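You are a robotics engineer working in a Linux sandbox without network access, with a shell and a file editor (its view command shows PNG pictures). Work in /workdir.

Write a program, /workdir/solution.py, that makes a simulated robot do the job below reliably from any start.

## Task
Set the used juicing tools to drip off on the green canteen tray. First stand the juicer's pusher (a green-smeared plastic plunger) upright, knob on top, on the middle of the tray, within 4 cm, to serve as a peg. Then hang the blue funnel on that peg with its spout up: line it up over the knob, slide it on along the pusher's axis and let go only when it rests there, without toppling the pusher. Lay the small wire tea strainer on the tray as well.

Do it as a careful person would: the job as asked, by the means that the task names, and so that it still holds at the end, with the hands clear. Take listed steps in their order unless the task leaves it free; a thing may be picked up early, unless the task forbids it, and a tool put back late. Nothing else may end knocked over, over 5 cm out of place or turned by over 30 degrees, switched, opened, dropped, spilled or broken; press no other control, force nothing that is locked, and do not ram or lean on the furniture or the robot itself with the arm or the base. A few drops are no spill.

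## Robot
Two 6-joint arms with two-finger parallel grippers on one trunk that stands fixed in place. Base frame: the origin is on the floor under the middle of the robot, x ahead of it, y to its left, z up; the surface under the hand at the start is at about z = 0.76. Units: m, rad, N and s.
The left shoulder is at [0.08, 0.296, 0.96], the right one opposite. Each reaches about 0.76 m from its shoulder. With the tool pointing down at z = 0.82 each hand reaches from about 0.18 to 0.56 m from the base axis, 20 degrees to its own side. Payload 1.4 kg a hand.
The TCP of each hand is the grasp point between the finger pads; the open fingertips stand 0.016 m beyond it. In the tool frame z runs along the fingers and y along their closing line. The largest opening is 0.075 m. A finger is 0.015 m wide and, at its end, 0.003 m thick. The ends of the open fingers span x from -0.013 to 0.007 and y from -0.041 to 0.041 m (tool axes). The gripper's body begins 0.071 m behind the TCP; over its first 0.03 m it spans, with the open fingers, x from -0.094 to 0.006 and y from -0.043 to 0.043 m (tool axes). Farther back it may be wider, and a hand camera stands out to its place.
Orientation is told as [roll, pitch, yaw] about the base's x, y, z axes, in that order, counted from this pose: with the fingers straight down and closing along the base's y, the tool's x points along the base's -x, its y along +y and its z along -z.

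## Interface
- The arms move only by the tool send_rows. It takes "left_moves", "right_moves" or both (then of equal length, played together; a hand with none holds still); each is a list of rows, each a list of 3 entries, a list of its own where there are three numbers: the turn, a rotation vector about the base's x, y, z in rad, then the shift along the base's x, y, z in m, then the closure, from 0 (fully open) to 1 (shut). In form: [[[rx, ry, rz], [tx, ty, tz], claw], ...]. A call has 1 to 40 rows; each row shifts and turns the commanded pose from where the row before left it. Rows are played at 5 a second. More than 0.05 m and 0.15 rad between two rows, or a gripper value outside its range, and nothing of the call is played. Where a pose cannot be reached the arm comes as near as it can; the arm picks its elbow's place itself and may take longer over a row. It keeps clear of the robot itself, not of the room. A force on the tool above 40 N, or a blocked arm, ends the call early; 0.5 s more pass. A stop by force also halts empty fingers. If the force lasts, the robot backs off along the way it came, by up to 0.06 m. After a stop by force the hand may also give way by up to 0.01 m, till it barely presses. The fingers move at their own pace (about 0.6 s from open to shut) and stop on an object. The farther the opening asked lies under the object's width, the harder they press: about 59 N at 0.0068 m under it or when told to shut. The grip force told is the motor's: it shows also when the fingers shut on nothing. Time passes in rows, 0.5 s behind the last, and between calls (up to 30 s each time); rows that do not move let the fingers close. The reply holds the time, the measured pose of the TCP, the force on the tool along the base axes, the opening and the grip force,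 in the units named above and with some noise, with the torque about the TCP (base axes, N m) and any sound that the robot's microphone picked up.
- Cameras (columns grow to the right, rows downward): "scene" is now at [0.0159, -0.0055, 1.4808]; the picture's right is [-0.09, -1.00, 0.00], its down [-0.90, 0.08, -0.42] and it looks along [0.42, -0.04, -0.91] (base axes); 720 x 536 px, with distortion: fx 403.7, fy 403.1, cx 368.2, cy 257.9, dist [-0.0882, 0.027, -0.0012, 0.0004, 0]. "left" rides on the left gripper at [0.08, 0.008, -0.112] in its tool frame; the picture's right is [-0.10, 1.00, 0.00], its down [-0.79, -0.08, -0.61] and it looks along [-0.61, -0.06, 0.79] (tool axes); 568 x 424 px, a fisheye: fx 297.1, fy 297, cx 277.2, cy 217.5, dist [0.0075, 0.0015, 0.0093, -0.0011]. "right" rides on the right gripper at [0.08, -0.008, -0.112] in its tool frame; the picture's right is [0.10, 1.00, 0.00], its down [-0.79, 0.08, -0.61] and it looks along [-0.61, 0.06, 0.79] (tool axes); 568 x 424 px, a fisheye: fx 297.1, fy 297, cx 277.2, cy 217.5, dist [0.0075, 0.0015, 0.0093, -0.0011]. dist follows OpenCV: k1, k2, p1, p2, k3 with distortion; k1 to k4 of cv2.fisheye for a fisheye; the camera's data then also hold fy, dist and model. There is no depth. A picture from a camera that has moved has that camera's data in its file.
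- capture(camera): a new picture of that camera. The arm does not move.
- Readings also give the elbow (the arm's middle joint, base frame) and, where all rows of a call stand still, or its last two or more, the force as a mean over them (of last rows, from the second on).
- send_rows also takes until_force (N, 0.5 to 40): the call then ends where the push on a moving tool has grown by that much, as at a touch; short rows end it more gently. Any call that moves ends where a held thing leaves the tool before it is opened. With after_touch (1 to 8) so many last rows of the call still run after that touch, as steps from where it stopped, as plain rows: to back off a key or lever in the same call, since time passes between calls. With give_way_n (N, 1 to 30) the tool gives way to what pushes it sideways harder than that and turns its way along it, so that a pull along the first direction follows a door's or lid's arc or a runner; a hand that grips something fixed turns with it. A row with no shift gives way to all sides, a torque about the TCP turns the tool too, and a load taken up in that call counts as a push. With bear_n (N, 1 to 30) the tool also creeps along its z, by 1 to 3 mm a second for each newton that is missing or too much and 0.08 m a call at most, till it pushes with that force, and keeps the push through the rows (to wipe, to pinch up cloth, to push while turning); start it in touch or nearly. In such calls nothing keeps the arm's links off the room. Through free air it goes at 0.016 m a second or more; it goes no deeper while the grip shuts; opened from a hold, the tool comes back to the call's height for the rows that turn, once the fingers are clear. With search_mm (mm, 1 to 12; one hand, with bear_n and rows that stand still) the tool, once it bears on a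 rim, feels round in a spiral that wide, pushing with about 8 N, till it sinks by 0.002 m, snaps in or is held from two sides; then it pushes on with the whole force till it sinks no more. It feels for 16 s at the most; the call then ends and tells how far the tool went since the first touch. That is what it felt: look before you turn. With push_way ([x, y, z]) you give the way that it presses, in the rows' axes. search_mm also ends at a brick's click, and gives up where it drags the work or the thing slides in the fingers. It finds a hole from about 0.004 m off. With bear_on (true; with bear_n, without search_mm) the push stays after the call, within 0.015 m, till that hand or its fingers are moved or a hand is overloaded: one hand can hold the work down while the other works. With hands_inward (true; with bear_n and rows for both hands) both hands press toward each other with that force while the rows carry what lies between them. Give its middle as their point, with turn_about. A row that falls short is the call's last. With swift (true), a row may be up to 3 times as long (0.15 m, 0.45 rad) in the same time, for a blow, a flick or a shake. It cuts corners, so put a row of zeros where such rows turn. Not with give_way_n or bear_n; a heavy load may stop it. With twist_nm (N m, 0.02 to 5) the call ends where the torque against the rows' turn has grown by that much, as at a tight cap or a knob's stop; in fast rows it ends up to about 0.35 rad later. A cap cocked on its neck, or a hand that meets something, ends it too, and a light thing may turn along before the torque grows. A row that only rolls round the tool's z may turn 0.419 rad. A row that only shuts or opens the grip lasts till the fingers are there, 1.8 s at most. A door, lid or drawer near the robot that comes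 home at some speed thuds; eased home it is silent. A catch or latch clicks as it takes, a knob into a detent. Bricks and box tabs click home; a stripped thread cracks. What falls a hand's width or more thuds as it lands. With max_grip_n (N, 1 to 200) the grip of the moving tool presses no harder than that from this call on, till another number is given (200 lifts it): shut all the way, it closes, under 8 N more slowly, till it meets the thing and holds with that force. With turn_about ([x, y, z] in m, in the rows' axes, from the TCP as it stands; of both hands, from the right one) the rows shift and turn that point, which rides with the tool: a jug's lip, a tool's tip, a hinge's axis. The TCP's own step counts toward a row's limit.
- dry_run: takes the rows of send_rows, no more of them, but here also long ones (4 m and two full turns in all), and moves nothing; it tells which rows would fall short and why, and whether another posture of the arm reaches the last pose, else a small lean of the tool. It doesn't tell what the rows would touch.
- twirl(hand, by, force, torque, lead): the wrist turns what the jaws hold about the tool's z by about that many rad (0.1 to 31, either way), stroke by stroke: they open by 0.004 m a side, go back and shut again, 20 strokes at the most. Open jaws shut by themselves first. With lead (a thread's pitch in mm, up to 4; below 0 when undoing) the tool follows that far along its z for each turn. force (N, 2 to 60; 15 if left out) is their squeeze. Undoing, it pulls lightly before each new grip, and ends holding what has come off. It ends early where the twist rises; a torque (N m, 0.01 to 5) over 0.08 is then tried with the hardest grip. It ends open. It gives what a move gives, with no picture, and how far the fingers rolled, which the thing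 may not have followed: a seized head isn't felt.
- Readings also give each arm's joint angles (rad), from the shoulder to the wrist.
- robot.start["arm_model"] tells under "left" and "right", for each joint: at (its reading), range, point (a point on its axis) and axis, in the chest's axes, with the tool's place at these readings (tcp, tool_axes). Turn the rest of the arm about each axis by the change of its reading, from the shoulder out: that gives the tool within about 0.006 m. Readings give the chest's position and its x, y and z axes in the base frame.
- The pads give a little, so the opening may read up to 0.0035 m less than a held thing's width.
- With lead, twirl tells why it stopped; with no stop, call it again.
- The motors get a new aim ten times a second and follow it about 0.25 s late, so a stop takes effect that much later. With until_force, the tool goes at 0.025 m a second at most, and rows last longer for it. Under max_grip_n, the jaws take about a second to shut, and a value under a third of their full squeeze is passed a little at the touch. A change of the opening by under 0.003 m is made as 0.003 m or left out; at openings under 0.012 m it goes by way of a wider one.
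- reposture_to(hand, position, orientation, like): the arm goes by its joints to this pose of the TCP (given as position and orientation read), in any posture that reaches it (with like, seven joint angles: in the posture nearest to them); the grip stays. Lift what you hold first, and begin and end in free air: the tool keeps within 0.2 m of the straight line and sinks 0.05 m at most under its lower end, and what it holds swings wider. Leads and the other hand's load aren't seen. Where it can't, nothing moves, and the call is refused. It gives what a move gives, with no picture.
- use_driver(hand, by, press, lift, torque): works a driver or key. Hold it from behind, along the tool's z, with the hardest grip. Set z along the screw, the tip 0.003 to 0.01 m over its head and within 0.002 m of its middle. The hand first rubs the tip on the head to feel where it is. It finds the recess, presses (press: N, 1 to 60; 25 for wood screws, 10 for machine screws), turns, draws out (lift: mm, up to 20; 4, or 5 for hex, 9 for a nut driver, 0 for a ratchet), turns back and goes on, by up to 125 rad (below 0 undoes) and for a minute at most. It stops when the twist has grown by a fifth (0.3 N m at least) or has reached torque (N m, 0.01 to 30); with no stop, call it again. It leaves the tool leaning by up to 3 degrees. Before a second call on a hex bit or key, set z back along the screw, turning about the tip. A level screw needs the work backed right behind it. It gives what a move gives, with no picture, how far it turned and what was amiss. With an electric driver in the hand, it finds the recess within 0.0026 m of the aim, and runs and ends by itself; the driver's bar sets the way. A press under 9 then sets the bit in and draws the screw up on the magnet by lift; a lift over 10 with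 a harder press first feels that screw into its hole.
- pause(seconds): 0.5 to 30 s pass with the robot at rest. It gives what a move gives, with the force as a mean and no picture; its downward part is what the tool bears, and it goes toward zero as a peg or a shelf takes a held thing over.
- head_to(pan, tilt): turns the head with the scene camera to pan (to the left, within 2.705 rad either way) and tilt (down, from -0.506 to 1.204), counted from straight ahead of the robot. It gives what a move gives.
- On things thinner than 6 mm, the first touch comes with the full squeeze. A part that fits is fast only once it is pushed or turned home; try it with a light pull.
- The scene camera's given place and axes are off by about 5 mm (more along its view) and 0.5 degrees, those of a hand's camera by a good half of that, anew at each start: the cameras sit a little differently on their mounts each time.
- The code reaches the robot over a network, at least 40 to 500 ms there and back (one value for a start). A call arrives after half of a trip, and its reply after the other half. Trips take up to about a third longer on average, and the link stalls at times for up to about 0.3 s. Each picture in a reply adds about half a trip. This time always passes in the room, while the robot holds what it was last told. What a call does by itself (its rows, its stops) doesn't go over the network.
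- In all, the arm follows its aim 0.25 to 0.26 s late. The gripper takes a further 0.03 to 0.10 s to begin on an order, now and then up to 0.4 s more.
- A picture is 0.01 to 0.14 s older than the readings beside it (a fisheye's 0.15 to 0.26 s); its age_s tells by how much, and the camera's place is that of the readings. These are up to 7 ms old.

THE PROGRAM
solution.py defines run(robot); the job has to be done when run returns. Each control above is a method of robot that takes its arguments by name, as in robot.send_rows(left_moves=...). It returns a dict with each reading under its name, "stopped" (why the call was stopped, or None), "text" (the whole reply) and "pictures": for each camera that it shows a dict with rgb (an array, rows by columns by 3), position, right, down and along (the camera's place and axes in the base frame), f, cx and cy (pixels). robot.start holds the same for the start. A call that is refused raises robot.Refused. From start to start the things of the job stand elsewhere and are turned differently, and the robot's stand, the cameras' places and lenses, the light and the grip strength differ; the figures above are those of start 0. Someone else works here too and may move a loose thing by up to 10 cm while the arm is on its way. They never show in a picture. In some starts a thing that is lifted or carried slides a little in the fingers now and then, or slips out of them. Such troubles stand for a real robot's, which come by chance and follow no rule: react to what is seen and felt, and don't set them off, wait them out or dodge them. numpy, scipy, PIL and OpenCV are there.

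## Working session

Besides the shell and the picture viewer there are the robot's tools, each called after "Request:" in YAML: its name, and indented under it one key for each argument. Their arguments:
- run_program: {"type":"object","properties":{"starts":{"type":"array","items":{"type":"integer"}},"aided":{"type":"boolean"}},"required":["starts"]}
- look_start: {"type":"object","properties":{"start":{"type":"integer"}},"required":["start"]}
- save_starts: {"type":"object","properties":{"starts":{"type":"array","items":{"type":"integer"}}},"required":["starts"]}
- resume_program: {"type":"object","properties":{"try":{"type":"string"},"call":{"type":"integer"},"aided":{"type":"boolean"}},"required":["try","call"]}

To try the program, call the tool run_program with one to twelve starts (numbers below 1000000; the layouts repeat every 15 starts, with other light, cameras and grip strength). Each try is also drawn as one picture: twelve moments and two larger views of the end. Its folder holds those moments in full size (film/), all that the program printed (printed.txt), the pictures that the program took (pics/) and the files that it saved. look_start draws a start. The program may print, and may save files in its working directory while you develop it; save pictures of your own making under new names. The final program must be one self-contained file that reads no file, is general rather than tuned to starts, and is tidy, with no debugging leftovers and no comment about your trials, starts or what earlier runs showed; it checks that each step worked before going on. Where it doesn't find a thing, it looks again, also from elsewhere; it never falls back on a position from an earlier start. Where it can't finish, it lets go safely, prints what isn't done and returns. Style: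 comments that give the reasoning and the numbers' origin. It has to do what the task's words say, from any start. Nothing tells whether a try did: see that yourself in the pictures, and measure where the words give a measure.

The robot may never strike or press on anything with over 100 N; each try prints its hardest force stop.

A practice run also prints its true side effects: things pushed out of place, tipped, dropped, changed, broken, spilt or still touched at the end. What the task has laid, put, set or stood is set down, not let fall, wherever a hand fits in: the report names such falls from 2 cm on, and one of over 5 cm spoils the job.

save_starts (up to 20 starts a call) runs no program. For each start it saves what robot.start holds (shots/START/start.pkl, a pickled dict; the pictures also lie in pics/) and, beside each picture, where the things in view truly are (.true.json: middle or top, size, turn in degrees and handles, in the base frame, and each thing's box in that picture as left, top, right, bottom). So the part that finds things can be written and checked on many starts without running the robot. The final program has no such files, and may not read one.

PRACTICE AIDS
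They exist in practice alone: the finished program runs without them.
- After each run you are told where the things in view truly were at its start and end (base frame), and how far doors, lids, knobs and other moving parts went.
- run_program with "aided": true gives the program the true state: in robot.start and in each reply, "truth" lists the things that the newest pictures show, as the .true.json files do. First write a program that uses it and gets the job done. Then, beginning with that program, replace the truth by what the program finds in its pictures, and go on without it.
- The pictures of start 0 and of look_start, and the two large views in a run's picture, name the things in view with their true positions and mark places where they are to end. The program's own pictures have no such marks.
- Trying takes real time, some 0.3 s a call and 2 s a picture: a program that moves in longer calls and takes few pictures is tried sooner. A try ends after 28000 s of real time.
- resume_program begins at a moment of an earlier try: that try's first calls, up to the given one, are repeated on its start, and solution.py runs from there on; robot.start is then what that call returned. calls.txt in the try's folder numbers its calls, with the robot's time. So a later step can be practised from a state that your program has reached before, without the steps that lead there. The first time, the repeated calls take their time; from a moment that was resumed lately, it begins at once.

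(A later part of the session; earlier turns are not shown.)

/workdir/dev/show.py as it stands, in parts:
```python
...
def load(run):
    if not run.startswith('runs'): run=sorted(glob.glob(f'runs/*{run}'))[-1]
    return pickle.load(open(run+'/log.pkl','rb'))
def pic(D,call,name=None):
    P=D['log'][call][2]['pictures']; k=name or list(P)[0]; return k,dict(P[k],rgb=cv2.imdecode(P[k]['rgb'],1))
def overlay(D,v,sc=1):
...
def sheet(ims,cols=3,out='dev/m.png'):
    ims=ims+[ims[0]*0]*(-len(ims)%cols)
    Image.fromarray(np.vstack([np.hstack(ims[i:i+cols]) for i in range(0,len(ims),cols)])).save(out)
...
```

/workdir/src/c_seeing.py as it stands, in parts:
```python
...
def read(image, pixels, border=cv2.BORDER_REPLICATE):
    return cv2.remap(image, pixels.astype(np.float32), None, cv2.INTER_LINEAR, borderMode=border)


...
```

```bash
cd /workdir; cat dev/trk.py; python3 dev/trk.py 008
```

```text
"""trk.py RUNGLOB: true motion of the things that the robot did not cause, and widths"""
exec(open('dev/show.py').read().split("if __name__=='__main__':\n    D=load")[0])
for run in sorted(glob.glob(f'runs/{sys.argv[1]}*'),key=lambda r:int(r.split('start')[1])):
    D=load(run); print('==',run,len(D['log']),'calls |',open(run+'/printed.txt').read().strip().replace('\n',' / ')[-400:])
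    last={}; rel={}
    for i,(n,kw,r) in enumerate(D['log']):
        if 'left_position' not in r: continue
        T=tr(D,i); held={}
        for side in('left','right'):
            w=r[side+'_grip_width']; P=frame(r[side+'_position'],Rotation.from_euler('xyz',r[side+'_orientation']).as_matrix()@tool_axes(0,0))
            if r[side+'_finger_force']>5:
                k=min((k for k in T if k!='tray'),key=lambda k:norm(T[k]['centre']-P[:3,3]+[0,0,.04]),default=None)
                if k is None: continue
                held[k]=1; q=placed(inv(P),T[k]['centre'])
                if k in rel and (norm(q-rel[k][0])>.004 or abs(w-rel[k][1])>.003): print(f"   {i} t={r['t']} {k} in {side} hand moved {((q-rel[k][0])*1e3).round(0)} w {rel[k][1]}->{w} tilt {T[k]['tilt']} at {T[k]['centre']}")
                rel[k]=(q,w)
        for k,t in T.items():
            if k not in held:
                if k in last and k not in rel and norm(np.subtract(t['centre'],last[k]['centre']))>.003: print(f"   {i} t={r['t']} {k} free moved {last[k]['centre']}->{t['centre']} yaw {last[k]['yaw']}->{t['yaw']} tilt {t['tilt']}")
                if k in rel and norm(np.subtract(t['centre'],last[k]['centre']))>.002: print(f"   {i} t={r['t']} {k} on release {last[k]['centre']}->{t['centre']} tilt {t['tilt']}")
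                rel.pop(k,None)
            last[k]=t
    c=np.array(last['tray']['centre']); print('   end',' '.join(f"{k}{((np.array(t['centre'])-c*[1,1,0])*1e3).round(0)} tilt {t['tilt']}" for k,t in last.items() if k!='tray'))
== runs/008_start27 163 calls | [162] Done: all three tools are on the tray.
   22 t=46.9 pusher in left hand moved [3. 2. 6.] w 0.0307->0.0307 tilt 3 at [0.487, -0.188, 0.869]
   51 t=81.2 pusher on release [0.489, -0.194, 0.838]->[0.49, -0.196, 0.837] tilt 0
   77 t=129.1 funnel in right hand moved [-9. 11. -0.] w 0.0163->0.0163 tilt 3 at [0.489, -0.197, 1.01]
   103 t=157.5 funnel on release [0.494, -0.205, 0.914]->[0.49, -0.206, 0.914] tilt 4
   132 t=204.0 strainer in left hand moved [-3.  1. -3.] w 0.0169->0.0169 tilt 5 at [0.457, -0.053, 0.836]
   end pusher[  1.  -6. 837.] tilt 0 funnel[  0. -16. 914.] tilt 4 strainer[-26. 131. 788.] tilt 3
== runs/008_start28 254 calls | [150] Could not lay the strainer on the tray yet: the left arm was stopped: stopped in row 11 (left hand): the held thing left the tool; the commanded pose is now the measured one / [253] Done: all three tools are on the tray.
   28 t=50.5 pusher in left hand moved [ 4.  6. -2.] w 0.0304->0.0304 tilt 1 at [0.436, -0.123, 0.87]
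   82 t=125.0 funnel in left hand moved [10.  7. -3.] w 0.0165->0.0165 tilt 2 at [0.424, -0.141, 1.002]
   118 t=163.1 funnel on release [0.432, -0.143, 0.914]->[0.43, -0.142, 0.914] tilt 3
   147 t=209.7 strainer in left hand moved [66. 20. 60.] w 0.0169->0.0 tilt 3 at [0.321, 0.159, 0.784]
   172 t=249.4 strainer in left hand moved [ 5. -1. 17.] w 0.0169->0.0167 tilt 22 at [0.317, 0.16, 0.803]
   175 t=255.3 strainer in left hand moved [-0.  5.  2.] w 0.0167->0.0167 tilt 20 at [0.479, -0.002, 0.804]
   175 t=255.3 pusher free moved [0.441, -0.144, 0.837]->[0.448, -0.175, 0.837] yaw -157.0->-158.0 tilt 0
   175 t=255.3 funnel free moved [0.43, -0.142, 0.914]->[0.437, -0.172, 0.914] yaw 167.0->166.0 tilt 3
   175 t=255.3 tray free moved [0.44, -0.14, 0.771]->[0.447, -0.17, 0.771] yaw -90.0->-91.0 tilt 0
   185 t=264.9 strainer in left hand moved [-2. -0. -5.] w 0.0167->0.0167 tilt 18 at [0.498, -0.017, 0.798]
   186 t=266.2 strainer in left hand moved [-1. -0. -4.] w 0.0167->0.0167 tilt 14 at [0.496, -0.015, 0.794]
   238 t=330.6 strainer on release [0.487, -0.007, 0.793]->[0.485, -0.009, 0.793] tilt 8
   end pusher[  0.  -4. 837.] tilt 0 funnel[-10.  -1. 913.] tilt 4 strainer[ 38. 160. 793.] tilt 8
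== runs/008_start29 209 calls | [139] Could not lay the strainer on the tray yet: the strainer is not where it was / [208] Done: all three tools are on the tray.
   36 t=60.0 pusher in left hand moved [-1. -3.  5.] w 0.0297->0.0297 tilt 2 at [0.386, -0.139, 0.873]
   88 t=125.8 funnel in left hand moved [ 1. -5.  5.] w 0.0158->0.0158 tilt 5 at [0.399, -0.155, 1.01]
   125 t=161.2 funnel on release [0.403, -0.149, 0.915]->[0.4, -0.148, 0.915] tilt 4
   173 t=235.2 strainer in left hand moved [ 0. -3.  4.] w 0.0165->0.0165 tilt 13 at [0.209, 0.333, 0.801]
   176 t=243.9 strainer in left hand moved [ 2. -5.  7.] w 0.0165->0.0165 tilt 9 at [0.362, 0.012, 0.828]
   201 t=266.9 strainer on release [0.358, 0.004, 0.791]->[0.358, 0.012, 0.788] tilt 3
   end pusher[  3.  -2. 837.] tilt 0 funnel[ 10.  -8. 915.] tilt 4 strainer[-32. 152. 788.] tilt 3
== runs/008_start30 174 calls | [121] Could not lay the strainer on the tray yet: the strainer is not where it was / [173] Done: all three tools are on the tray.
   26 t=58.0 pusher in left hand moved [ 6.  6. -1.] w 0.0306->0.0306 tilt 2 at [0.381, -0.128, 0.869]
   71 t=135.1 funnel in left hand moved [ 8.  5. -2.] w 0.0168->0.0168 tilt 2 at [0.372, -0.134, 1.002]
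   141 t=257.9 strainer in left hand moved [-16.   2.   1.] w 0.0168->0.0168 tilt 3 at [0.368, 0.011, 0.83]
   166 t=291.9 strainer on release [0.352, -0.013, 0.791]->[0.352, -0.012, 0.788] tilt 3
   end pusher[  3.  -8. 837.] tilt 0 funnel[ -8. -11. 914.] tilt 3 strainer[-38. 128. 788.] tilt 3
== runs/008_start31 155 calls | [154] Done: all three tools are on the tray.
   48 t=62.7 pusher on release [0.441, -0.092, 0.838]->[0.442, -0.094, 0.837] tilt 0
   102 t=126.4 funnel on release [0.435, -0.103, 0.914]->[0.433, -0.099, 0.914] tilt 4
   125 t=165.1 strainer in left hand moved [ 0. -2.  3.] w 0.017->0.017 tilt 1 at [0.404, 0.038, 0.828]
   147 t=184.0 strainer on release [0.407, 0.037, 0.788]->[0.409, 0.034, 0.788] tilt 3
   end pusher[  3.  -5. 837.] tilt 0 funnel[ -7.  -9. 914.] tilt 4 strainer[-31. 124. 788.] tilt 3
== runs/008_start32 192 calls | [122] Could not lay the strainer on the tray yet: the strainer is not where it was / [136] Could not lay the strainer on the tray yet: the strainer is not where it was / [191] Done: all three tools are on the tray.
   19 t=33.5 pusher in left hand moved [ 4. -5.  9.] w 0.0306->0.0312 tilt 2 at [0.65, 0.177, 0.841]
   23 t=43.8 pusher in left hand moved [ 5.  6. -7.] w 0.0312->0.0312 tilt 3 at [0.486, -0.126, 0.871]
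   55 t=76.2 pusher on release [0.491, -0.146, 0.838]->[0.494, -0.148, 0.837] tilt 0
   83 t=122.5 funnel in right hand moved [-5.  4. -2.] w 0.0165->0.0165 tilt 2 at [0.503, -0.153, 1.008]
   108 t=145.1 funnel on release [0.503, -0.152, 0.915]->[0.501, -0.153, 0.914] tilt 3
   118 t=161.4 strainer free moved [0.338, 0.186, 0.784]->[0.364, 0.248, 0.784] yaw 98.0->93.0 tilt 2
   160 t=233.7 strainer in left hand moved [ 6. -9.  2.] w 0.0169->0.0169 tilt 5 at [0.469, -0.017, 0.826]
   184 t=256.8 strainer on release [0.453, -0.027, 0.789]->[0.454, -0.03, 0.788] tilt 3
   end pusher[  4.  -8. 837.] tilt 0 funnel[ 11. -13. 914.] tilt 2 strainer[-36. 110. 788.] tilt 3
== runs/008_start33 212 calls | [211] Done: all three tools are on the tray.
   52 t=71.3 pusher on release [0.486, -0.141, 0.838]->[0.489, -0.142, 0.837] tilt 0
   78 t=114.2 funnel in right hand moved [-8.  9. -2.] w 0.0165->0.0165 tilt 3 at [0.478, -0.136, 1.01]
   112 t=146.8 funnel on release [0.48, -0.14, 0.914]->[0.478, -0.142, 0.913] tilt 3
   end pusher[ -1.  -2. 837.] tilt 0 funnel[-12.  -2. 913.] tilt 3 strainer[-48. 131. 788.] tilt 3
== runs/008_start34 192 calls | [191] Done: all three tools are on the tray.
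   32 t=53.7 pusher in left hand moved [2. 6. 0.] w 0.0308->0.0308 tilt 2 at [0.442, -0.126, 0.871]
   64 t=85.8 pusher on release [0.44, -0.145, 0.837]->[0.442, -0.146, 0.837] tilt 0
   87 t=124.2 funnel in left hand moved [ 9.  3. -1.] w 0.0167->0.0167 tilt 3 at [0.432, -0.149, 0.998]
   129 t=167.9 funnel on release [0.434, -0.15, 0.914]->[0.432, -0.148, 0.914] tilt 4
   151 t=204.7 strainer in left hand moved [-12.   2.   3.] w 0.0169->0.0169 tilt 9 at [0.396, 0.0, 0.829]
   end pusher[  2.  -6. 837.] tilt 0 funnel[ -8.  -8. 914.] tilt 4 strainer[-35. 128. 788.] tilt 3
== runs/008_start35 172 calls | [118] Could not lay the strainer on the tray yet: the strainer is not where it was / [171] Done: all three tools are on the tray.
   30 t=53.8 pusher in left hand moved [-2. -7.  1.] w 0.0306->0.0306 tilt 1 at [0.433, -0.093, 0.876]
   77 t=119.1 funnel in left hand moved [-8. -6. -0.] w 0.0163->0.0163 tilt 4 at [0.45, -0.102, 1.011]
   106 t=148.8 funnel on release [0.446, -0.087, 0.914]->[0.444, -0.084, 0.914] tilt 3
   114 t=164.6 strainer free moved [0.3, 0.26, 0.784]->[0.318, 0.339, 0.784] yaw -90.0->-89.0 tilt 3
   139 t=208.7 strainer in left hand moved [ 1. -5.  3.] w 0.017->0.017 tilt 7 at [0.412, 0.032, 0.826]
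   164 t=234.3 strainer on release [0.425, 0.024, 0.79]->[0.426, 0.02, 0.788] tilt 3
   end pusher[  1.  -4. 837.] tilt 0 funnel[  4.   6. 914.] tilt 3 strainer[-14. 110. 788.] tilt 3
== runs/008_start36 169 calls | [168] Done: all three tools are on the tray.
   27 t=51.5 pusher in left hand moved [-3.  4.  2.] w 0.0307->0.0307 tilt 2 at [0.493, -0.075, 0.875]
   49 t=73.6 pusher on release [0.488, -0.093, 0.838]->[0.492, -0.094, 0.837] tilt 0
   74 t=115.8 funnel in left hand moved [4. 6. 3.] w 0.0166->0.0166 tilt 1 at [0.502, -0.099, 0.997]
   113 t=159.6 funnel on release [0.495, -0.106, 0.915]->[0.493, -0.104, 0.914] tilt 4
   139 t=204.4 strainer in left hand moved [-7.  3.  3.] w 0.017->0.017 tilt 3 at [0.446, 0.04, 0.824]
   end pusher[  2.  -5. 837.] tilt 0 funnel[  3. -14. 914.] tilt 4 strainer[-36. 126. 788.] tilt 3
== runs/008_start37 194 calls | [137] Could not lay the strainer on the tray yet: the left arm was stopped: stopped in row 3 (left hand): the held thing left the tool; the commanded pose is now the measured one / [193] Done: all three tools are on the tray.
   25 t=55.8 pusher in left hand moved [13. 10. -6.] w 0.0308->0.0308 tilt 3 at [0.391, -0.166, 0.863]
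   83 t=152.5 funnel in right hand moved [-13.  10.   0.] w 0.0164->0.0164 tilt 3 at [0.386, -0.176, 1.017]
   108 t=185.3 pusher free moved [0.392, -0.191, 0.838]->[0.389, -0.192, 0.837] yaw 105.0->105.0 tilt 0
   108 t=185.3 funnel on release [0.396, -0.181, 0.915]->[0.39, -0.183, 0.914] tilt 3
   134 t=231.3 strainer in left hand moved [35. -2. 35.] w 0.0169->0.0 tilt 1 at [0.251, 0.186, 0.784]
   159 t=285.3 strainer in left hand moved [ 3. 17. 23.] w 0.0169->0.0167 tilt 33 at [0.359, -0.015, 0.816]
   187 t=326.6 strainer free moved [0.365, -0.037, 0.788]->[0.364, -0.034, 0.788] yaw -21.0->-21.0 tilt 3
   end pusher[ -1.  -2. 837.] tilt 0 funnel[  1.   7. 914.] tilt 3 strainer[-25. 154. 788.] tilt 3
== runs/008_start38 171 calls | [170] Done: all three tools are on the tray.
   27 t=52.1 pusher in left hand moved [ 8. 14. -5.] w 0.0305->0.0305 tilt 2 at [0.393, -0.168, 0.868]
   59 t=90.6 pusher on release [0.39, -0.196, 0.838]->[0.39, -0.198, 0.837] tilt 0
   89 t=142.8 funnel in right hand moved [ 0. -3. -6.] w 0.0166->0.0166 tilt 1 at [0.398, -0.2, 1.012]
   114 t=169.7 funnel on release [0.404, -0.2, 0.915]->[0.399, -0.201, 0.914] tilt 4
   139 t=212.3 strainer in left hand moved [-15.  19.   6.] w 0.0168->0.0168 tilt 7 at [0.421, -0.03, 0.808]
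   163 t=239.3 strainer on release [0.404, -0.049, 0.788]->[0.405, -0.046, 0.788] tilt 3
   end pusher[  1.  -8. 837.] tilt 0 funnel[  9. -11. 914.] tilt 3 strainer[ 15. 144. 788.] tilt 3
```

```bash
cd /workdir; python3 - <<'E'
import sys; sys.argv=['x']
exec(open('dev/show.py').read().split("if __name__=='__main__':\n    D=load")[0])
D=load('runs/008_start28'); E=load('runs/008_start37')
ims=[pic(D,146)[1]['rgb'][::-1,::-1].copy(),pic(D,174)[1]['rgb'][::-1,::-1].copy(),overlay(D,D['fits'][27]['views'][0]),overlay(D,D['fits'][29]['views'][0]),overlay(E,E['fits'][27]['views'][0]),overlay(E,E['fits'][28]['views'][0])]
sheet(ims)
E
cat dev/replay.py
```

```text
"""replay.py GLOB [-v]: chain of recorded looks through the current code; errors of load against base"""
exec(open('dev/rig.py').read())
from multiprocessing import Pool
cv2.setNumThreads(1); Fake.Refused=Exception
if os.path.exists('/tmp/patch.py') if (os:=__import__('os')) else 0: exec(open('/tmp/patch.py').read())
def truth_at(D,call):
    T={}; R={}
    for i in range(call+1): T.update(truthposes(D['log'][i][2].get('truth',[]))); R.update(tr(D,i))
    return T,R
def NEW(D): return any(t.startswith("in hand") and not any(f["call"]==c for f in D["fits"]) for c,t in D["ev"])
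def one(run):
    D=load(run); job=Job(Fake(D)); out=[]; sc=job.scene; H={h.side:h for h in job.hands}; prev=None
    for n,f in enumerate(D['fits']):
        job.robot.at(f); T,R=truth_at(D,f['call'])
        if any(x['tilt']>30 for x in R.values()): break
        cams=[pic(D,v['call'])[0] for v in f['views']]; tag=f['tag'].split()
        for h in job.hands:
            h.reading=f['hands'][h.side][1]; h.opening=opening(D,f['call'],h.side)
            if h.load and (tag[0]!='follow'): h.load=None
            if n==0: h.mount=inv(f['hands'][h.side][0])@f['views'][cams.index(h.side)]['pose']
        if tag[0]=='survey':     # take the recorded result
            job.things.clear(); job.things.update({KIND[k]:KIND[k](p) for k,p in f['things'].items()})
            for h in job.hands: h.error=inv(h.reading)@f['hands'][h.side][0]
            sc.head_error=inv(View(pic(D,f['views'][0]['call'])[1]).stated)@f['views'][0]['pose']
        elif tag[0]=='watch':
            sc.watch(H[cams[0]],job.things[KIND[tag[1]]])
        else:
            h=H[cams[0]]; thing=job.things[KIND[tag[1]]]; base=job.things[Pusher if tag[1]=='funnel' else Tray]
            if not h.load:
                c=next(i for i in range(prev['call'],f['call']) if D['log'][i][0]=='send_rows' and D['log'][i][1][h.side+'_moves'][0][2]==1)
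                now,o=h.reading,h.opening; h.note(D['log'][c][2]); h.load,h.grip=thing,inv(thing.pose)@h.pose; h.reading,h.opening=now,o
            thing.pose=h.pose@inv(h.grip); err=''
            try: sc.follow(h,base) if prev["tag"].startswith("follow") or not prev["tag"].startswith("watch") or NEW(D) else sc.find_in_hand(h,sc.view(h))
            except Setback as e: err=str(e)
            if T[tag[1]][1,3]<.1:
                e=(thing.position-base.position)-(T[tag[1]][:3,3]-T[base.name][:3,3])
                out.append((run[5:],f['call'],tag[1],e*1e3,(base.position-job.things[Tray].position-T[base.name][:3,3]+T['tray'][:3,3])*1e3,T[tag[1]][2,3],err))
        prev=f
    return out
if __name__=='__main__':
    with Pool(2) as p: L=sum(p.map(one,sorted(sum([glob.glob('runs/'+g) for g in sys.argv[1].split(',')],[]))),[])
    for k in('pusher','funnel','strainer'):
        E=np.array([l[3] for l in L if l[2]==k]); print(k,len(E),'mean',E.mean(0).round(1),'sd',E.std(0).round(1),'xy pct',np.percentile(norm(E[:,:2],axis=1),[50,90,100]).round(1))
    for l in L:
        if '-v' in sys.argv or l[6] or norm(l[3][:2])>(12 if l[2]=='strainer' else 7) or abs(l[3][2])>7: print(l[0],l[1],l[2],l[3].round(0),'base',l[4].round(0),round(l[5],3),l[6])
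```

View /workdir/dev/m.png

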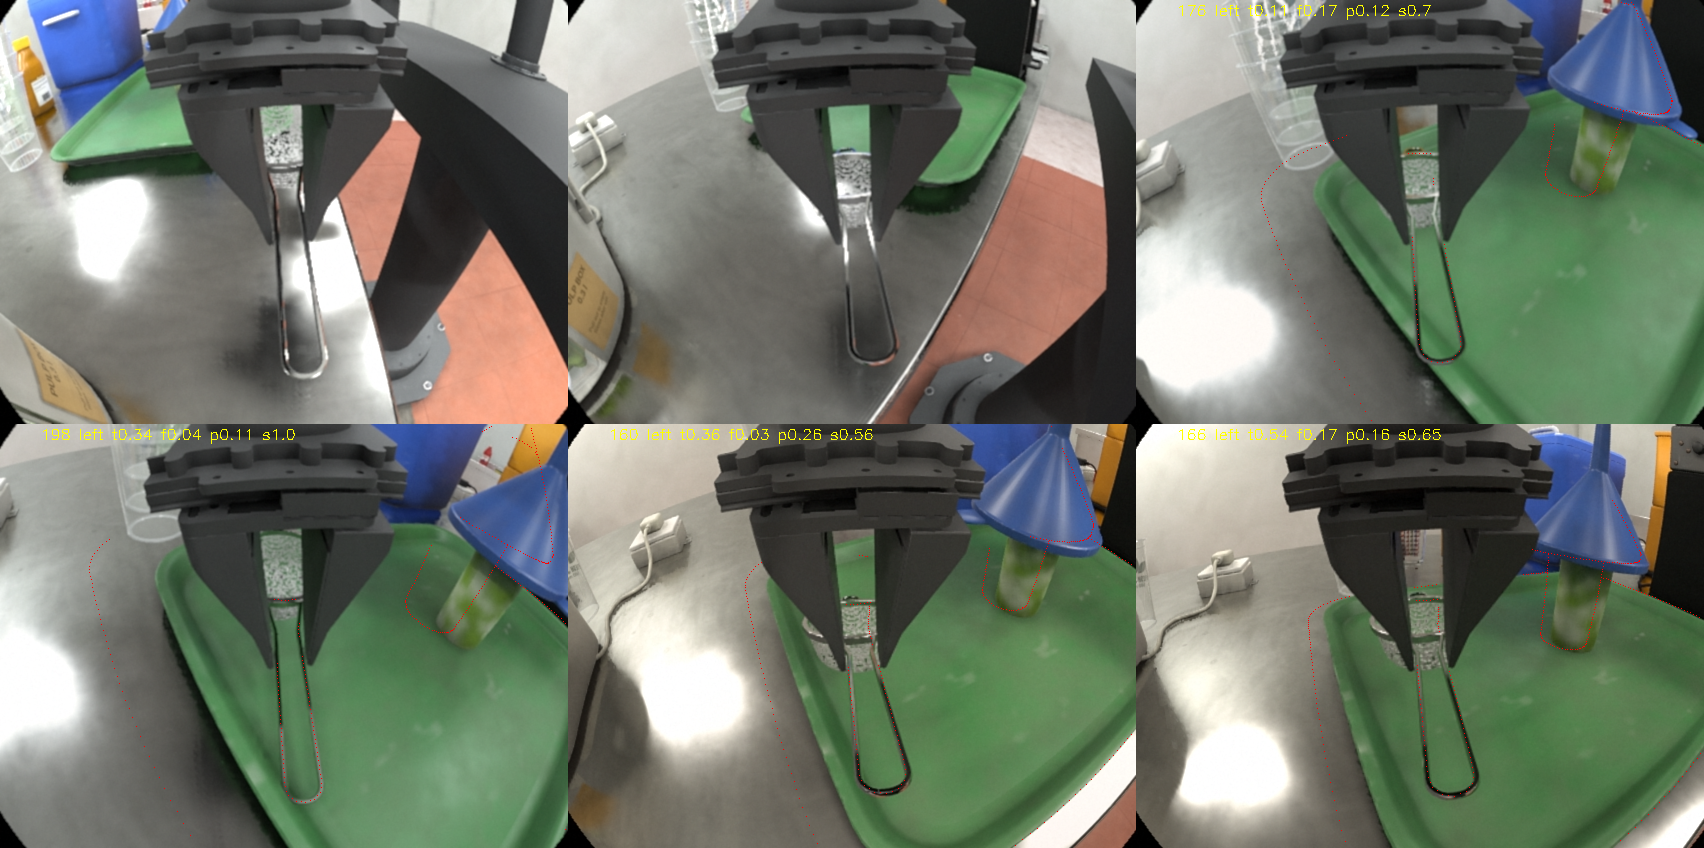

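```bash
cd /workdir; cat dev/rig.py; sed -n 1,60p dev/t1.py; cat dev/ed.py; for s in 29 30 32; do python3 dev/show.py runs/008_start$s ev 108 150 | grep -v "evidence [fp]" | cut -c1-170; echo; done
```

```text
"""offline rig: rebuilds views of recorded fits"""
import pickle,sys,glob,time
exec(open('dev/show.py').read().split("if __name__=='__main__':\n    D=load")[0])
for f in sorted(glob.glob('src/[d-z]_*.py')): exec(open(f).read())
def dbg(*a): pass
def record(*a): pass
class Fake:
    def __init__(s,D):
        s.D=D; s.start=dict(D['log'][0][2]); s.start['pictures']={k:pic(D,0,k)[1] for k in s.start['pictures']}; s.calls={}
    def at(s,f):
        s.calls={pic(s.D,v['call'])[0]:v['call'] for v in f['views']}
    def capture(s,camera):
        return dict(pictures={camera:pic(s.D,s.calls[camera])[1]})
KIND={'pusher':Pusher,'funnel':Funnel,'strainer':Strainer,'tray':Tray}
def opening(D,call,side):
    while side+'_grip_width' not in D['log'][call][2]: call-=1
    return D['log'][call][2][side+'_grip_width']
def views_of(D,f):
    """views with recorded poses and masks, and the things"""
    job=Job(Fake(D)); job.robot.at(f); job.things.update({KIND[n]:KIND[n](p) for n,p in f['things'].items()}); out={}
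    for h in job.hands:
        pose,h.reading,h.aim=f['hands'][h.side]; h.error=inv(h.reading)@pose; h.opening=opening(D,f['call'],h.side)
    for v in f['views']:
        k,p=pic(D,v['call']); V=View(p); V.pose=v['pose']; V.call=v['call']
        out[k]=job.scene.prepare(V,next((h for h in job.hands if h.side==k),None))
    return job,out
import pickle,json,glob,sys,time
for f in 'a_geometry b_things c_seeing'.split(): exec(open(f'src/{f}.py').read())
def truthposes(tr):
    out={}
    for t in tr:
        n=t['name']; a=t.get('yaw',0)*DEG; e=np.array([np.cos(a),np.sin(a),0])
        if n=='juicer pusher': out['pusher']=frame([*t['centre'][:2],t['foot_top_z'][0]])
        if n=='funnel': out['funnel']=frame(np.r_[t['centre'][:2],t['foot_top_z'][0]]-.01*e)
        if n=='tea strainer': out['strainer']=frame(np.r_[t['centre'][:2],t['foot_top_z'][0]]+.046*e,turn((a+np.pi)*UP))
        if n=='canteen tray': out['tray']=frame([*t['centre'][:2],.76],turn(((a+np.pi)%np.pi-np.pi/2)*UP))
    return out
if __name__=='__main__':
  for i in sorted(int(p.split('/')[1]) for p in glob.glob('shots/*')):
    s=pickle.load(open(f'shots/{i}/start.pkl','rb')); T=truthposes(json.load(open(f'shots/{i}/pics/000_scene.true.json'))['things'])
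    t0=time.time(); v=View(s['pictures']['scene']); tray=find_tray(v); line=f"{i} tray {(step_between(T['tray'],tray.pose)[[0,1,5]]*[1e3,1e3,57]).round(0)} {v.support(tray):.2f}"
    for kind in(Pusher,Funnel,Strainer):
        res=[]
        for k,p in enumerate(candidates(v,kind,8)):
            th=[kind(frame(p-kind.middle,turn(a*UP))) for a in (np.arange(0,360,10)*DEG if kind is Strainer else [0])]
            sc=[slide_onto_edges(v,t,6 if kind is Strainer else 15) for t in th]; t=th[int(np.argmax(sc))]
            align([(v,t)],{t:slack(.02,0,0,8 if kind is Strainer else 0)},(4,3,2))
            d=step_between(T[kind.name],t.pose) if kind.name in T else np.full(6,9.)
            res.append((norm(d[:2])<.02,v.best_shift([t],0)[1],v.support(t),v.fill(t),k,d[5]/DEG))
        g=[r for r in res if r[0]]; b=sorted([r for r in res if not r[0]],key=lambda r:-r[1]-r[3])
        f=lambda r:f'{r[1]:.2f}/{r[2]:.2f}/{r[3]:.2f}'
        line+=f" | {kind.name[0]} "+(f(g[0])+f'#{g[0][4]}'+(f' {g[0][5]:.0f}d' if kind is Strainer else '') if g else 'MISS')+' x '+(f(b[0]) if b else '-')
    print(line,f'{time.time()-t0:.1f}s')
def sub(path,old,new,count=1):
    import glob
    path=glob.glob(f'/workdir/src/{path}_*.py')[0]
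    s=open(path).read(); assert s.count(old)>=1,(path,old); open(path,'w').write(s.replace(old,new,count))
120 lowered -3.7 after 15 p[0.394, -0.143, 0.837]1 f[0.403, -0.149, 0.915]3
124 FIT17 follow funnel t[-5, 0, 0] f[-1, -3, -1] p[-5, 0, 1] s[-8, -2, 0] sup t0.96 f0.58 p0.3 | t0.92 f1.0 p0.25 s0.5 | t0.96 f0.97 p0.63 s0.27
124 in hand 0.51 1 width 0.0158 slid [ -4.  -2.  -0.  21. -44.  -1.]
124 rests True [ 5.8 -1.9 -3.1 -2.  -1.4  0. ]
127 route [[0.25, 0.35, 1.07]] 0.023
132 FIT18 survey f[-3, -3, 3] p[-4, -1, 0] s[-8, -2, 0] sup t0.97 f0.85 p0.22 s0.94 | t0.89 f0.83 p0.94 s0.67 | t0.96 f0.61 p0.8 s0.84
132 evidence strainer [0.218 0.378 0.76 ] 0 1.1
132 plan left 0.026 0.034 lean 10 head -86
132 route [[0.247, 0.351, 1.087], [0.224, 0.304, 0.978], [0.224, 0.304, 0.858]] 0.023
135 FIT19 watch strainer f[-3, -3, 3] p[-4, -1, 0] s[-7, 2, 0] sup t0.35 s0.62
135 match 0.32
137 FIT20 watch strainer f[-3, -3, 3] p[-4, -1, 0] s[-8, 2, 0] sup t0.4 s0.62
137 match 0.31
140 route [[0.222, 0.308, 0.945], [0.25, 0.35, 1.07], [0.25, 0.35, 1.07]] 0.025
145 FIT21 survey f[-3, -3, 3] p[-4, 0, 0] sup t0.98 f0.87 p0.22 | t0.97 f0.96 p0.94 | t0.95 f0.59 p0.82
145 evidence strainer [0.653 0.504 0.76 ] 0 0.56
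145 evidence strainer [0.704 0.205 0.76 ] 0 0.3
145 evidence strainer [0.22  0.215 0.76 ] 0 0.89
145 evidence strainer [ 0.215 -0.436  0.76 ] 0 0.53
145 evidence strainer [0.68  0.289 0.76 ] 0 0.24
146 route [[0.22, 0.33, 1.02]] 0.026

108 FIT16 follow funnel t[-2, 6, 0] f[3, 3, 3] p[1, 7, 0] s[-3, 5, 0] sup t0.94 f0.61 p0.12 | t0.92 f0.91 p0.18 s0.4 | t0.99 f0.96 p0.64 s0.49
108 in hand 0.5 3 width 0.0168 slid [  7.   4.  -0. -48.  85.  -2.]
108 rests True [ 1.  -3.9 -1.9 -2.5 -2.   0.2]
111 route [[0.25, 0.35, 1.07]] 0.021
116 FIT17 survey f[1, 4, 4] p[-1, 7, 0] s[-2, 5, 0] sup t0.96 f0.8 p0.22 s0.4 | t0.98 f0.96 p0.73 s0.43 | t0.98 f0.5 p0.75 s0.51
116 evidence strainer [0.237 0.252 0.76 ] 0 1.21
116 plan left 0.04 0.036 lean 0 head -76
116 route [[0.251, 0.332, 1.087], [0.254, 0.24, 1.028], [0.254, 0.19, 0.858]] 0.028
119 FIT18 watch strainer f[1, 4, 4] p[-1, 7, 0] s[-1, -2, 0] sup t0.9 s0.41
119 match 0.28
122 route [[0.25, 0.35, 1.07]] 0.03
127 FIT19 survey f[1, 3, 4] p[0, 6, 0] s[0, 5, 0] sup t0.98 f0.85 p0.22 s0.71 | t0.99 f0.94 p0.79 s0.66 | t0.99 f0.48 p0.72 s0.9
127 evidence strainer [0.239 0.252 0.76 ] 0 1.46
127 evidence strainer [0.802 0.209 0.76 ] 0 0.54
127 evidence strainer [ 0.227 -0.452  0.76 ] 0 0.71
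127 evidence strainer [0.732 0.612 0.76 ] 0 0.5
127 evidence strainer [0.675 0.305 0.76 ] 0 -0.3
127 plan left 0.04 0.035 lean 0 head -85
127 route [[0.252, 0.351, 1.068], [0.195, 0.238, 0.928], [0.245, 0.188, 0.858]] 0.03
130 FIT20 watch strainer f[1, 3, 4] p[0, 6, 0] s[-4, 2, 0] sup t0.95 s0.73
130 match 0.44
132 FIT21 watch strainer t[-1, 6, 0] f[1, 3, 4] p[0, 6, 0] s[-8, 3, 0] sup t0.96 s0.69
132 match 0.43
134 FIT22 watch strainer t[-1, 6, 0] f[1, 3, 4] p[0, 6, 0] s[-8, 2, 0] sup t1.0 s0.75
134 match 0.52
136 FIT23 watch strainer t[-1, 6, 0] f[1, 3, 4] p[0, 6, 0] s[-9, 2, 0] sup t1.0 s0.63
136 match 0.49
137 width 0.017
140 in hand 0.6 1 width 0.0168 slid [ 1.  1.  1. -3. 26.  9.]
140 place 0.036 [-0.075  0.105  0.004  0.     0.     0.524]
140 route [[0.238, 0.184, 0.826], [0.322, 0.055, 0.853], [0.372, 0.005, 0.823]] 0.03
144 FIT24 follow strainer t[-1, 6, 0] f[1, 3, 4] p[0, 6, 0] s[2, 6, -3] sup t1.0 p0.5 s0.8 | t0.97 f0.86 p0.28 s0.95 | t0.94 f0.41 p0.68 s0.69
144 in hand 0.66 1 width 0.0168 slid [ -0.   0.  -0. -13.   6.  -7.]
150 FIT25 follow strainer t[-1, 6, 0] f[1, 3, 4] p[0, 6, 0] s[2, 5, 0] sup t0.99 f0.2 p0.3 s0.84 | t0.98 f0.86 p0.2 s0.94 | t0.98 f0.3 p0.7 s0.78
150 in hand 0.7 1 width 0.0168 slid [ 0.  0. -0. -5.  5.  1.]

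110 route [[0.25, 0.35, 1.07]] 0.029
112 route [[0.24, -0.24, 1.07]] 0.017
117 FIT17 survey f[-1, -6, 3] p[-5, -6, 0] s[0, -12, 0] sup t0.92 f0.89 p0.5 s0.38 | t0.99 f1.0 p0.98 s0.9 | t0.97 f0.93 p0.98 s0.6
117 evidence strainer [0.334 0.222 0.76 ] 0 1.05
117 plan left 0.043 0.032 lean 30 head -83
117 route [[0.336, 0.181, 0.858]] 0.029
120 FIT18 watch strainer f[-1, -6, 3] p[-5, -6, 0] s[-29, -75, 2] sup t0.97 s0.06
120 match 0.06
123 route [[0.25, 0.35, 1.07]] 0.03
128 FIT19 survey f[0, -7, 3] p[-4, -7, 0] s[0, -13, 2] sup t0.9 f0.9 p0.57 s0.49 | t0.99 f1.0 p0.96 s0.76 | t0.96 f0.95 p0.98 s0.68
128 evidence strainer [0.365 0.282 0.76 ] 0 1.17
128 evidence strainer [ 0.28  -0.216  0.76 ] 0 0.91
128 evidence strainer [0.807 0.179 0.76 ] 0 0.42
128 evidence strainer [ 0.321 -0.438  0.76 ] 0 0.69
128 evidence strainer [0.831 0.194 0.76 ] 0 0.21
128 plan left 0.025 0.011 lean 10 head -88
128 route [[0.253, 0.347, 1.065], [0.314, 0.224, 0.928], [0.364, 0.224, 0.858]] 0.022
131 FIT20 watch strainer f[0, -7, 3] p[-4, -7, 0] s[-11, -16, 2] sup t0.93 s0.55
131 match 0.42
134 FIT21 watch strainer f[0, -7, 3] p[-4, -7, 0] s[-12, -14, 2] sup t1.0 s0.33
134 match 0.22
137 route [[0.22, 0.33, 1.02]] 0.028
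142 FIT22 survey f[1, -10, 3] p[-1, -9, 0] s[0, -11, 2] sup t0.92 f0.89 p0.57 s0.51 | t0.93 f0.67 p0.9 s0.86 | t0.96 f0.94 p0.88 s0.69
142 evidence strainer [0.364 0.28  0.76 ] 0 1.33
142 evidence strainer [ 0.292 -0.211  0.76 ] 0 1.06
142 evidence strainer [ 0.511 -0.371  0.76 ] 0 0.38
142 evidence strainer [ 0.492 -0.144  0.76 ] 0 0.04
142 evidence strainer [0.757 0.197 0.76 ] 0 0.34
142 plan left 0.023 0.01 lean 10 head -87
142 route [[0.209, 0.327, 1.027], [0.255, 0.276, 0.978], [0.365, 0.226, 0.858]] 0.02
145 FIT23 watch strainer f[1, -10, 3] p[-1, -9, 0] s[-7, -17, 2] sup t0.93 s0.79
145 match 0.63
148 FIT24 watch strainer f[1, -10, 3] p[-1, -9, 0] s[-5, -17, 2] sup t0.98 s0.72
148 match 0.56
150 FIT25 watch strainer f[1, -10, 3] p[-1, -9, 0] s[-6, -17, 2] sup t0.95 s0.75
150 match 0.57
```

```bash
cd /workdir; python3 - <<'E'
import sys; sys.argv=['x']
exec(open('dev/show.py').read().split("if __name__=='__main__':\n    D=load")[0])
A=load('runs/008_start29'); B=load('runs/008_start30'); C=load('runs/008_start32')
o=lambda D,i,k=0: overlay(D,D['fits'][i]['views'][k])
ims=[o(A,19),o(A,20),o(B,18),o(B,20),o(C,20),o(C,21)]
sheet(ims)
E
```

```text
(no output)
```

View /workdir/dev/m.png

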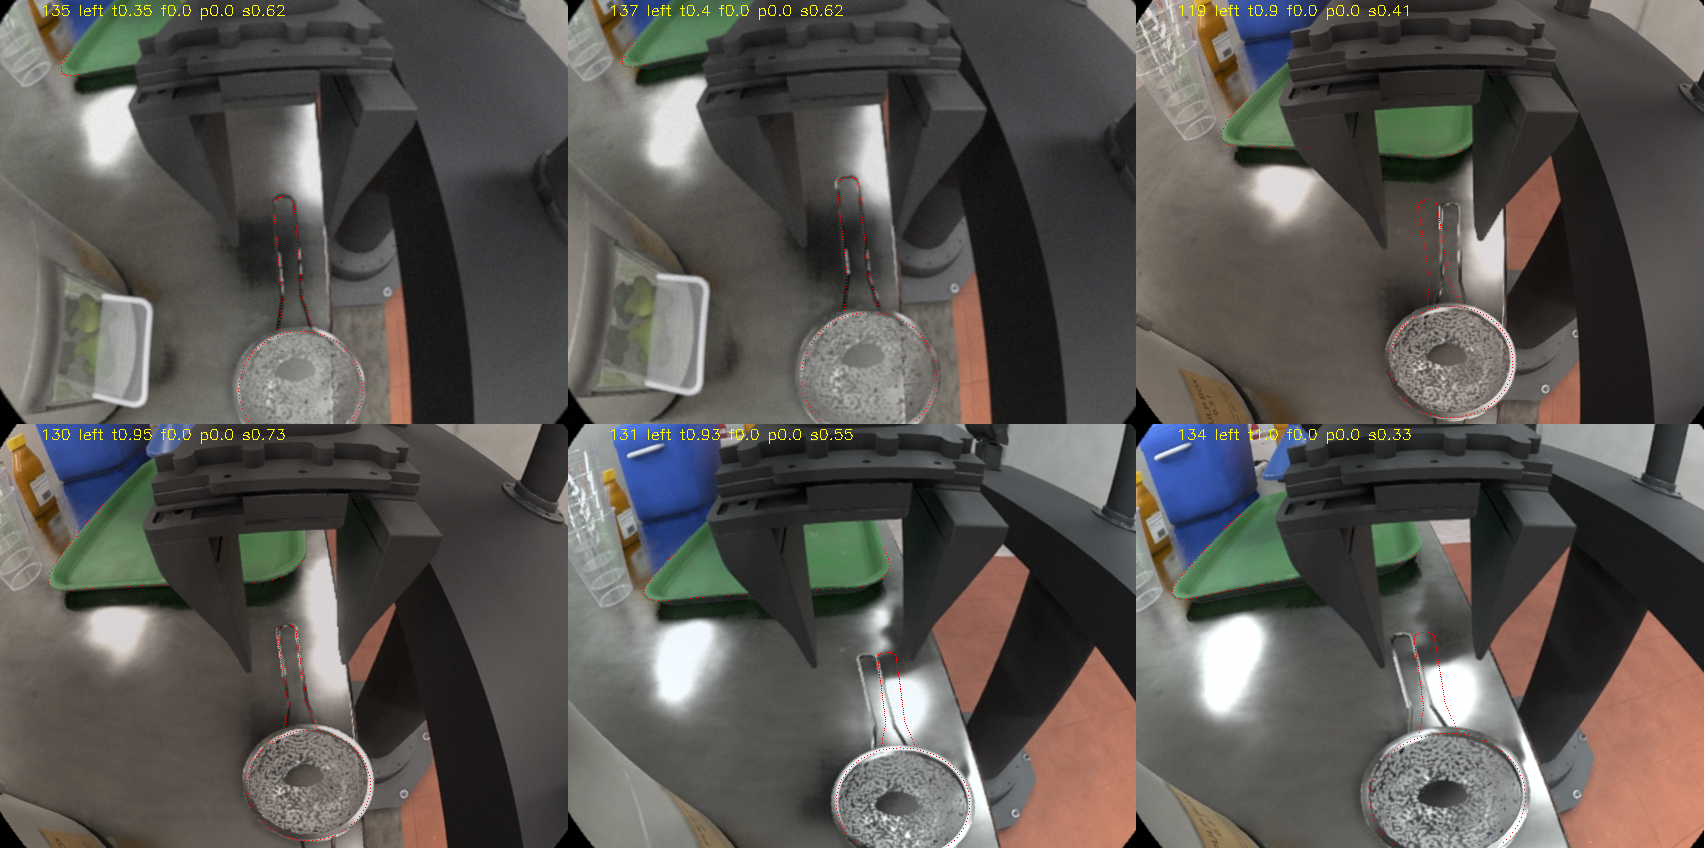

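```bash
cd /workdir; cp -r src /tmp/src_v2; sed -i "s/x\['tilt'\]>30/x['tilt']>50/" dev/replay.py; time python3 dev/replay.py '008*,006_start1' | tail -40; cat dev/t9.py
```

```text
pusher 38 mean [ 2.2 -0.5 -1.4] sd [1.9 1.3 1.3] xy pct [2.4 5.2 7.2]
funnel 51 mean [ 1.9 -0.1  0.3] sd [2.  1.4 1.8] xy pct [2.3 4.9 5.9]
strainer 44 mean [ 2.4 -3.1  8.2] sd [11.1 13.2 13.9] xy pct [ 4.8 31.5 39.5]
006_start1 135 strainer [15.  4. 23.] base [0. 0. 0.] 0.75 
008_start27 50 pusher [ 6. -3. -2.] base [0. 0. 0.] 0.763 
008_start27 135 strainer [1. 2. 8.] base [0. 0. 0.] 0.805 
008_start28 178 strainer [ -9. -30.  44.] base [0. 0. 0.] 0.749 
008_start28 183 strainer [-16. -26.  59.] base [0. 0. 0.] 0.749 
008_start28 200 strainer [-20. -34.   1.] base [0. 0. 0.] 0.757 
008_start28 209 strainer [-16. -35.  13.] base [0. 0. 0.] 0.798 
008_start28 218 strainer [-12. -30.  10.] base [0. 0. 0.] 0.799 
008_start28 237 strainer [-22. -32.  12.] base [0. 0. 0.] 0.755 
008_start29 179 strainer [ 7. -4.  8.] base [0. 0. 0.] 0.794 
008_start31 133 strainer [-1.  0.  9.] base [0. 0. 0.] 0.789 
008_start31 146 strainer [-1.  1.  8.] base [0. 0. 0.] 0.759 
008_start32 163 strainer [-1. -4. 13.] base [0. 0. 0.] 0.794 
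008_start32 168 strainer [ 0. -4. 11.] base [0. 0. 0.] 0.784 
008_start32 183 strainer [ 2. -4.  9.] base [0. 0. 0.] 0.76 
008_start33 140 strainer [26. -2.  6.] base [0. 0. 0.] 0.804 
008_start33 144 strainer [ 26.   6. -12.] base [0. 0. 0.] 0.797 
008_start33 170 strainer [24.  6. -5.] base [0. 0. 0.] 0.763 
008_start33 175 strainer [24.  6. -7.] base [0. 0. 0.] 0.805 
008_start33 179 strainer [24.  8. -6.] base [0. 0. 0.] 0.801 
008_start33 203 strainer [ 23.   5. -11.] base [0. 0. 0.] 0.766 
008_start35 142 strainer [ 4. 20. 14.] base [0. 0. 0.] 0.794 
008_start35 147 strainer [ 4. 20. 16.] base [0. 0. 0.] 0.785 
008_start35 163 strainer [ 4. 21. 19.] base [0. 0. 0.] 0.758 
008_start37 162 strainer [ -6. -14.  42.] base [0. 0. 0.] 0.745 
008_start37 168 strainer [ -3. -11.  33.] base [0. 0. 0.] 0.762 
008_start37 185 strainer [ -4. -17.   7.] base [0. 0. 0.] 0.759 
008_start38 142 strainer [ 0.  2. 10.] base [0. 0. 0.] 0.779 
008_start38 146 strainer [1. 3. 9.] base [0. 0. 0.] 0.793 
008_start38 162 strainer [-0.  2.  9.] base [0. 0. 0.] 0.761 
"""fresh search in recorded surveys: evidence of true and best false hypotheses"""
exec(open('dev/rig.py').read())
from multiprocessing import Pool
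cv2.setNumThreads(1); Fake.Refused=Exception
EV=[]
def dbg(*a):
    if a[0]=='evidence': EV.append(a[1:])
def truth_at(D,call):
    T={}
    for i in range(call+1): T.update(truthposes(D['log'][i][2].get('truth',[])))
    return T
def one(run):
    D=load(run); last=-99; out=[]
    for f in D['fits']:
        if f['tag']!='survey': continue
        if f['call']-last<4: last=f['call']; continue
        last=f['call']
        job,V=views_of(D,f); job.things.clear(); EV.clear(); T=truth_at(D,f['call'])
        for h in job.hands: h.error=np.eye(4)
        miss=job.scene.survey([Funnel,Pusher,Strainer]); line=f"{run[5:]} {f['call']}"
        for n in('funnel','pusher','strainer'):
            good=lambda e:norm(e[1]-T[n][:3,3])<.015 and e[2]<30
            t=max([e[3] for e in EV if e[0]==n and good(e)],default=0); b=max([e for e in EV if e[0]==n and not good(e)],key=lambda e:e[3],default=(0,0,0,0))
            line+=f" {n[0]} {t:.2f}/{b[3]:.2f}"+('!' if t<max(1,b[3]) else ' ')
        if Strainer in job.things: line+=f" ang {step_between(T['strainer'],job.things[Strainer].pose)[5]/DEG:.0f}"
        out.append(line)
    return out
if __name__=='__main__':
    with Pool(2) as p: L=sum(p.map(one,sorted(glob.glob('runs/'+sys.argv[1]))),[])
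    print('\n'.join(L))
real	0m51.017s
user	1m37.989s
sys	0m1.221s
```

```bash
cd /workdir; python3 dev/show.py runs/008_start33 ev 132 212 | cut -c1-200; python3 dev/show.py runs/008_start35 ev 135 172 | cut -c1-200; python3 - <<'E'
import sys; sys.argv=['x']
exec(open('dev/show.py').read().split("if __name__=='__main__':\n    D=load")[0])
A=load('runs/008_start33'); B=load('runs/008_start35')
f=lambda D,c:[overlay(D,v) for x in D['fits'] if x['call']==c for v in x['views']]
sheet(f(A,140)+f(B,142))
E
```

```text
134 width 0.0172
136 in hand 0.68 1 width 0.0172 slid [ 0.  1.  4.  0. 17.  7.]
136 place 0.032 [0.015 0.135 0.004 0.    0.    2.88 ]
136 route [[0.321, 0.151, 0.853], [0.381, 0.055, 0.856], [0.431, 0.005, 0.826]] 0.03
140 FIT22 follow strainer t[-10, -7, 0] f[-7, -6, 5] p[-11, -7, 0] s[15, -9, 7] sup t0.67 f0.05 p0.16 s1.0 | t0.86 f0.85 p0.35 s0.02 | t0.94 f0.57 p0.9 s0.31
140 in hand 0.85 1 width 0.0172 slid [ 0.  0. -0. -9.  7.  1.]
144 FIT23 follow strainer t[-10, -7, 0] f[-7, -6, 5] p[-11, -7, 0] s[15, -1, -12] sup t0.79 f0.06 p0.17 s0.99 | t0.82 f0.85 p0.35 | t0.97 f0.53 p0.85 s0.32
144 in hand 0.85 1 width 0.0172 slid [-0. -0. -0. 12.  1. -4.]
170 FIT24 follow strainer t[-10, -7, 0] f[-7, -6, 5] p[-11, -7, 0] s[13, -1, -5] sup t0.95 f0.03 p0.2 s1.0 | t0.84 f0.85 p0.32 | t0.98 f0.53 p0.83 s0.37
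170 in hand 0.82 1 width 0.0168 slid [-0.  0. -2. -4. -7. -8.]
170 rests False [  8.1 -10.   -5.8  -2.3  -2.4  -0.3]
170 again the strainer does not come to rest in its place
175 FIT25 follow strainer t[-10, -7, 0] f[-7, -6, 5] p[-11, -7, 0] s[13, -1, -7] sup t0.82 f0.1 p0.11 s0.99 | t0.86 f0.83 p0.3 | t0.98 f0.53 p0.93 s0.41
175 in hand 0.84 1 width 0.0168 slid [-0. -0. -0.  1. -3.  1.]
179 FIT26 follow strainer t[-10, -7, 0] f[-7, -6, 5] p[-11, -7, 0] s[14, 1, -6] sup t0.75 f0.09 p0.16 s0.99 | t0.84 f0.83 p0.38 | t0.99 f0.48 p0.8 s0.56
179 in hand 0.84 1 width 0.0168 slid [-0.  0.  0. -1. -7. -0.]
199 lowered -11.4 after 18 p[0.489, -0.142, 0.837]0 f[0.478, -0.142, 0.913]3
203 FIT27 follow strainer t[-10, -7, 0] f[-7, -6, 5] p[-11, -7, 0] s[13, -3, -11] sup t0.95 f0.03 p0.15 s0.99 | t0.83 f0.83 p0.35 | t0.99 f0.47 p0.8 s0.46
203 in hand 0.83 1 width 0.0168 slid [  1.   0.   2. -24.  38.   5.]
203 rests True [  4.7 -10.4  -8.7  -2.9   0.7  -1.2]
206 route [[0.25, 0.35, 1.07]] 0.018
211 FIT28 survey f[-5, -6, 5] p[-9, -8, 0] s[-10, -9, 2] sup t0.92 f0.85 p0.35 s0.71 | t0.98 f0.65 p0.82 s0.58 | t0.92 f0.93 p0.95 s0.78
211 evidence funnel [ 0.483 -0.149  0.851] 0 1.58
211 evidence pusher [ 0.483 -0.148  0.764] 0 0.36
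211 evidence strainer [ 0.478 -0.029  0.764] 0 1.21
135 width 0.017
138 in hand 0.74 1 width 0.017 slid [ -1.   2.  -0.   9. -13.   2.]
138 place 0.018 [0.03  0.135 0.004 0.    0.    3.142]
138 route [[0.317, 0.302, 0.826], [0.406, 0.082, 0.851], [0.406, 0.032, 0.821]] 0.014
142 FIT24 follow strainer t[1, -13, 0] f[5, -14, 4] p[2, -13, 0] s[5, 7, 15] sup t0.48 f0.18 p0.25 s1.0 | t0.99 f0.95 p0.38 s0.05 | t0.97 f0.49 p0.9 s0.04
142 in hand 0.88 1 width 0.017 slid [ -2.   0.  -2.  22. -24.  -7.]
147 FIT25 follow strainer t[1, -13, 0] f[5, -14, 4] p[2, -13, 0] s[5, 7, 16] sup t0.47 f0.11 p0.11 s1.0 | t0.99 f0.95 p0.35 | t0.96 f0.47 p0.95 s0.02
147 in hand 0.86 1 width 0.017 slid [-0. -0. -0.  3. -5. -2.]
159 lowered 9.2 after 7 p[0.441, -0.094, 0.837]0 f[0.444, -0.084, 0.914]3
163 FIT26 follow strainer t[1, -13, 0] f[5, -14, 4] p[2, -13, 0] s[5, 7, 19] sup t0.35 f0.23 p0.11 s1.0 | t0.99 f0.94 p0.38 | t0.98 f0.49 p0.98
163 in hand 0.86 1 width 0.017 slid [-0. -0.  0. -7. -3.  1.]
163 rests True [ 4.2 -1.4 13.2 -2.1 -1.6 -0. ]
166 route [[0.25, 0.35, 1.07]] 0.025
171 FIT27 survey f[5, -12, 4] p[2, -11, 0] s[1, -11, 2] sup t0.99 f0.95 p0.35 s0.38 | t0.98 f0.95 p0.88 s0.36 | t0.91 f0.57 p0.88 s0.19
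171 evidence funnel [ 0.444 -0.109  0.851] 0 1.64
171 evidence pusher [ 0.443 -0.109  0.764] 0 0.91
171 evidence strainer [0.474 0.023 0.764] 0 1.07
```

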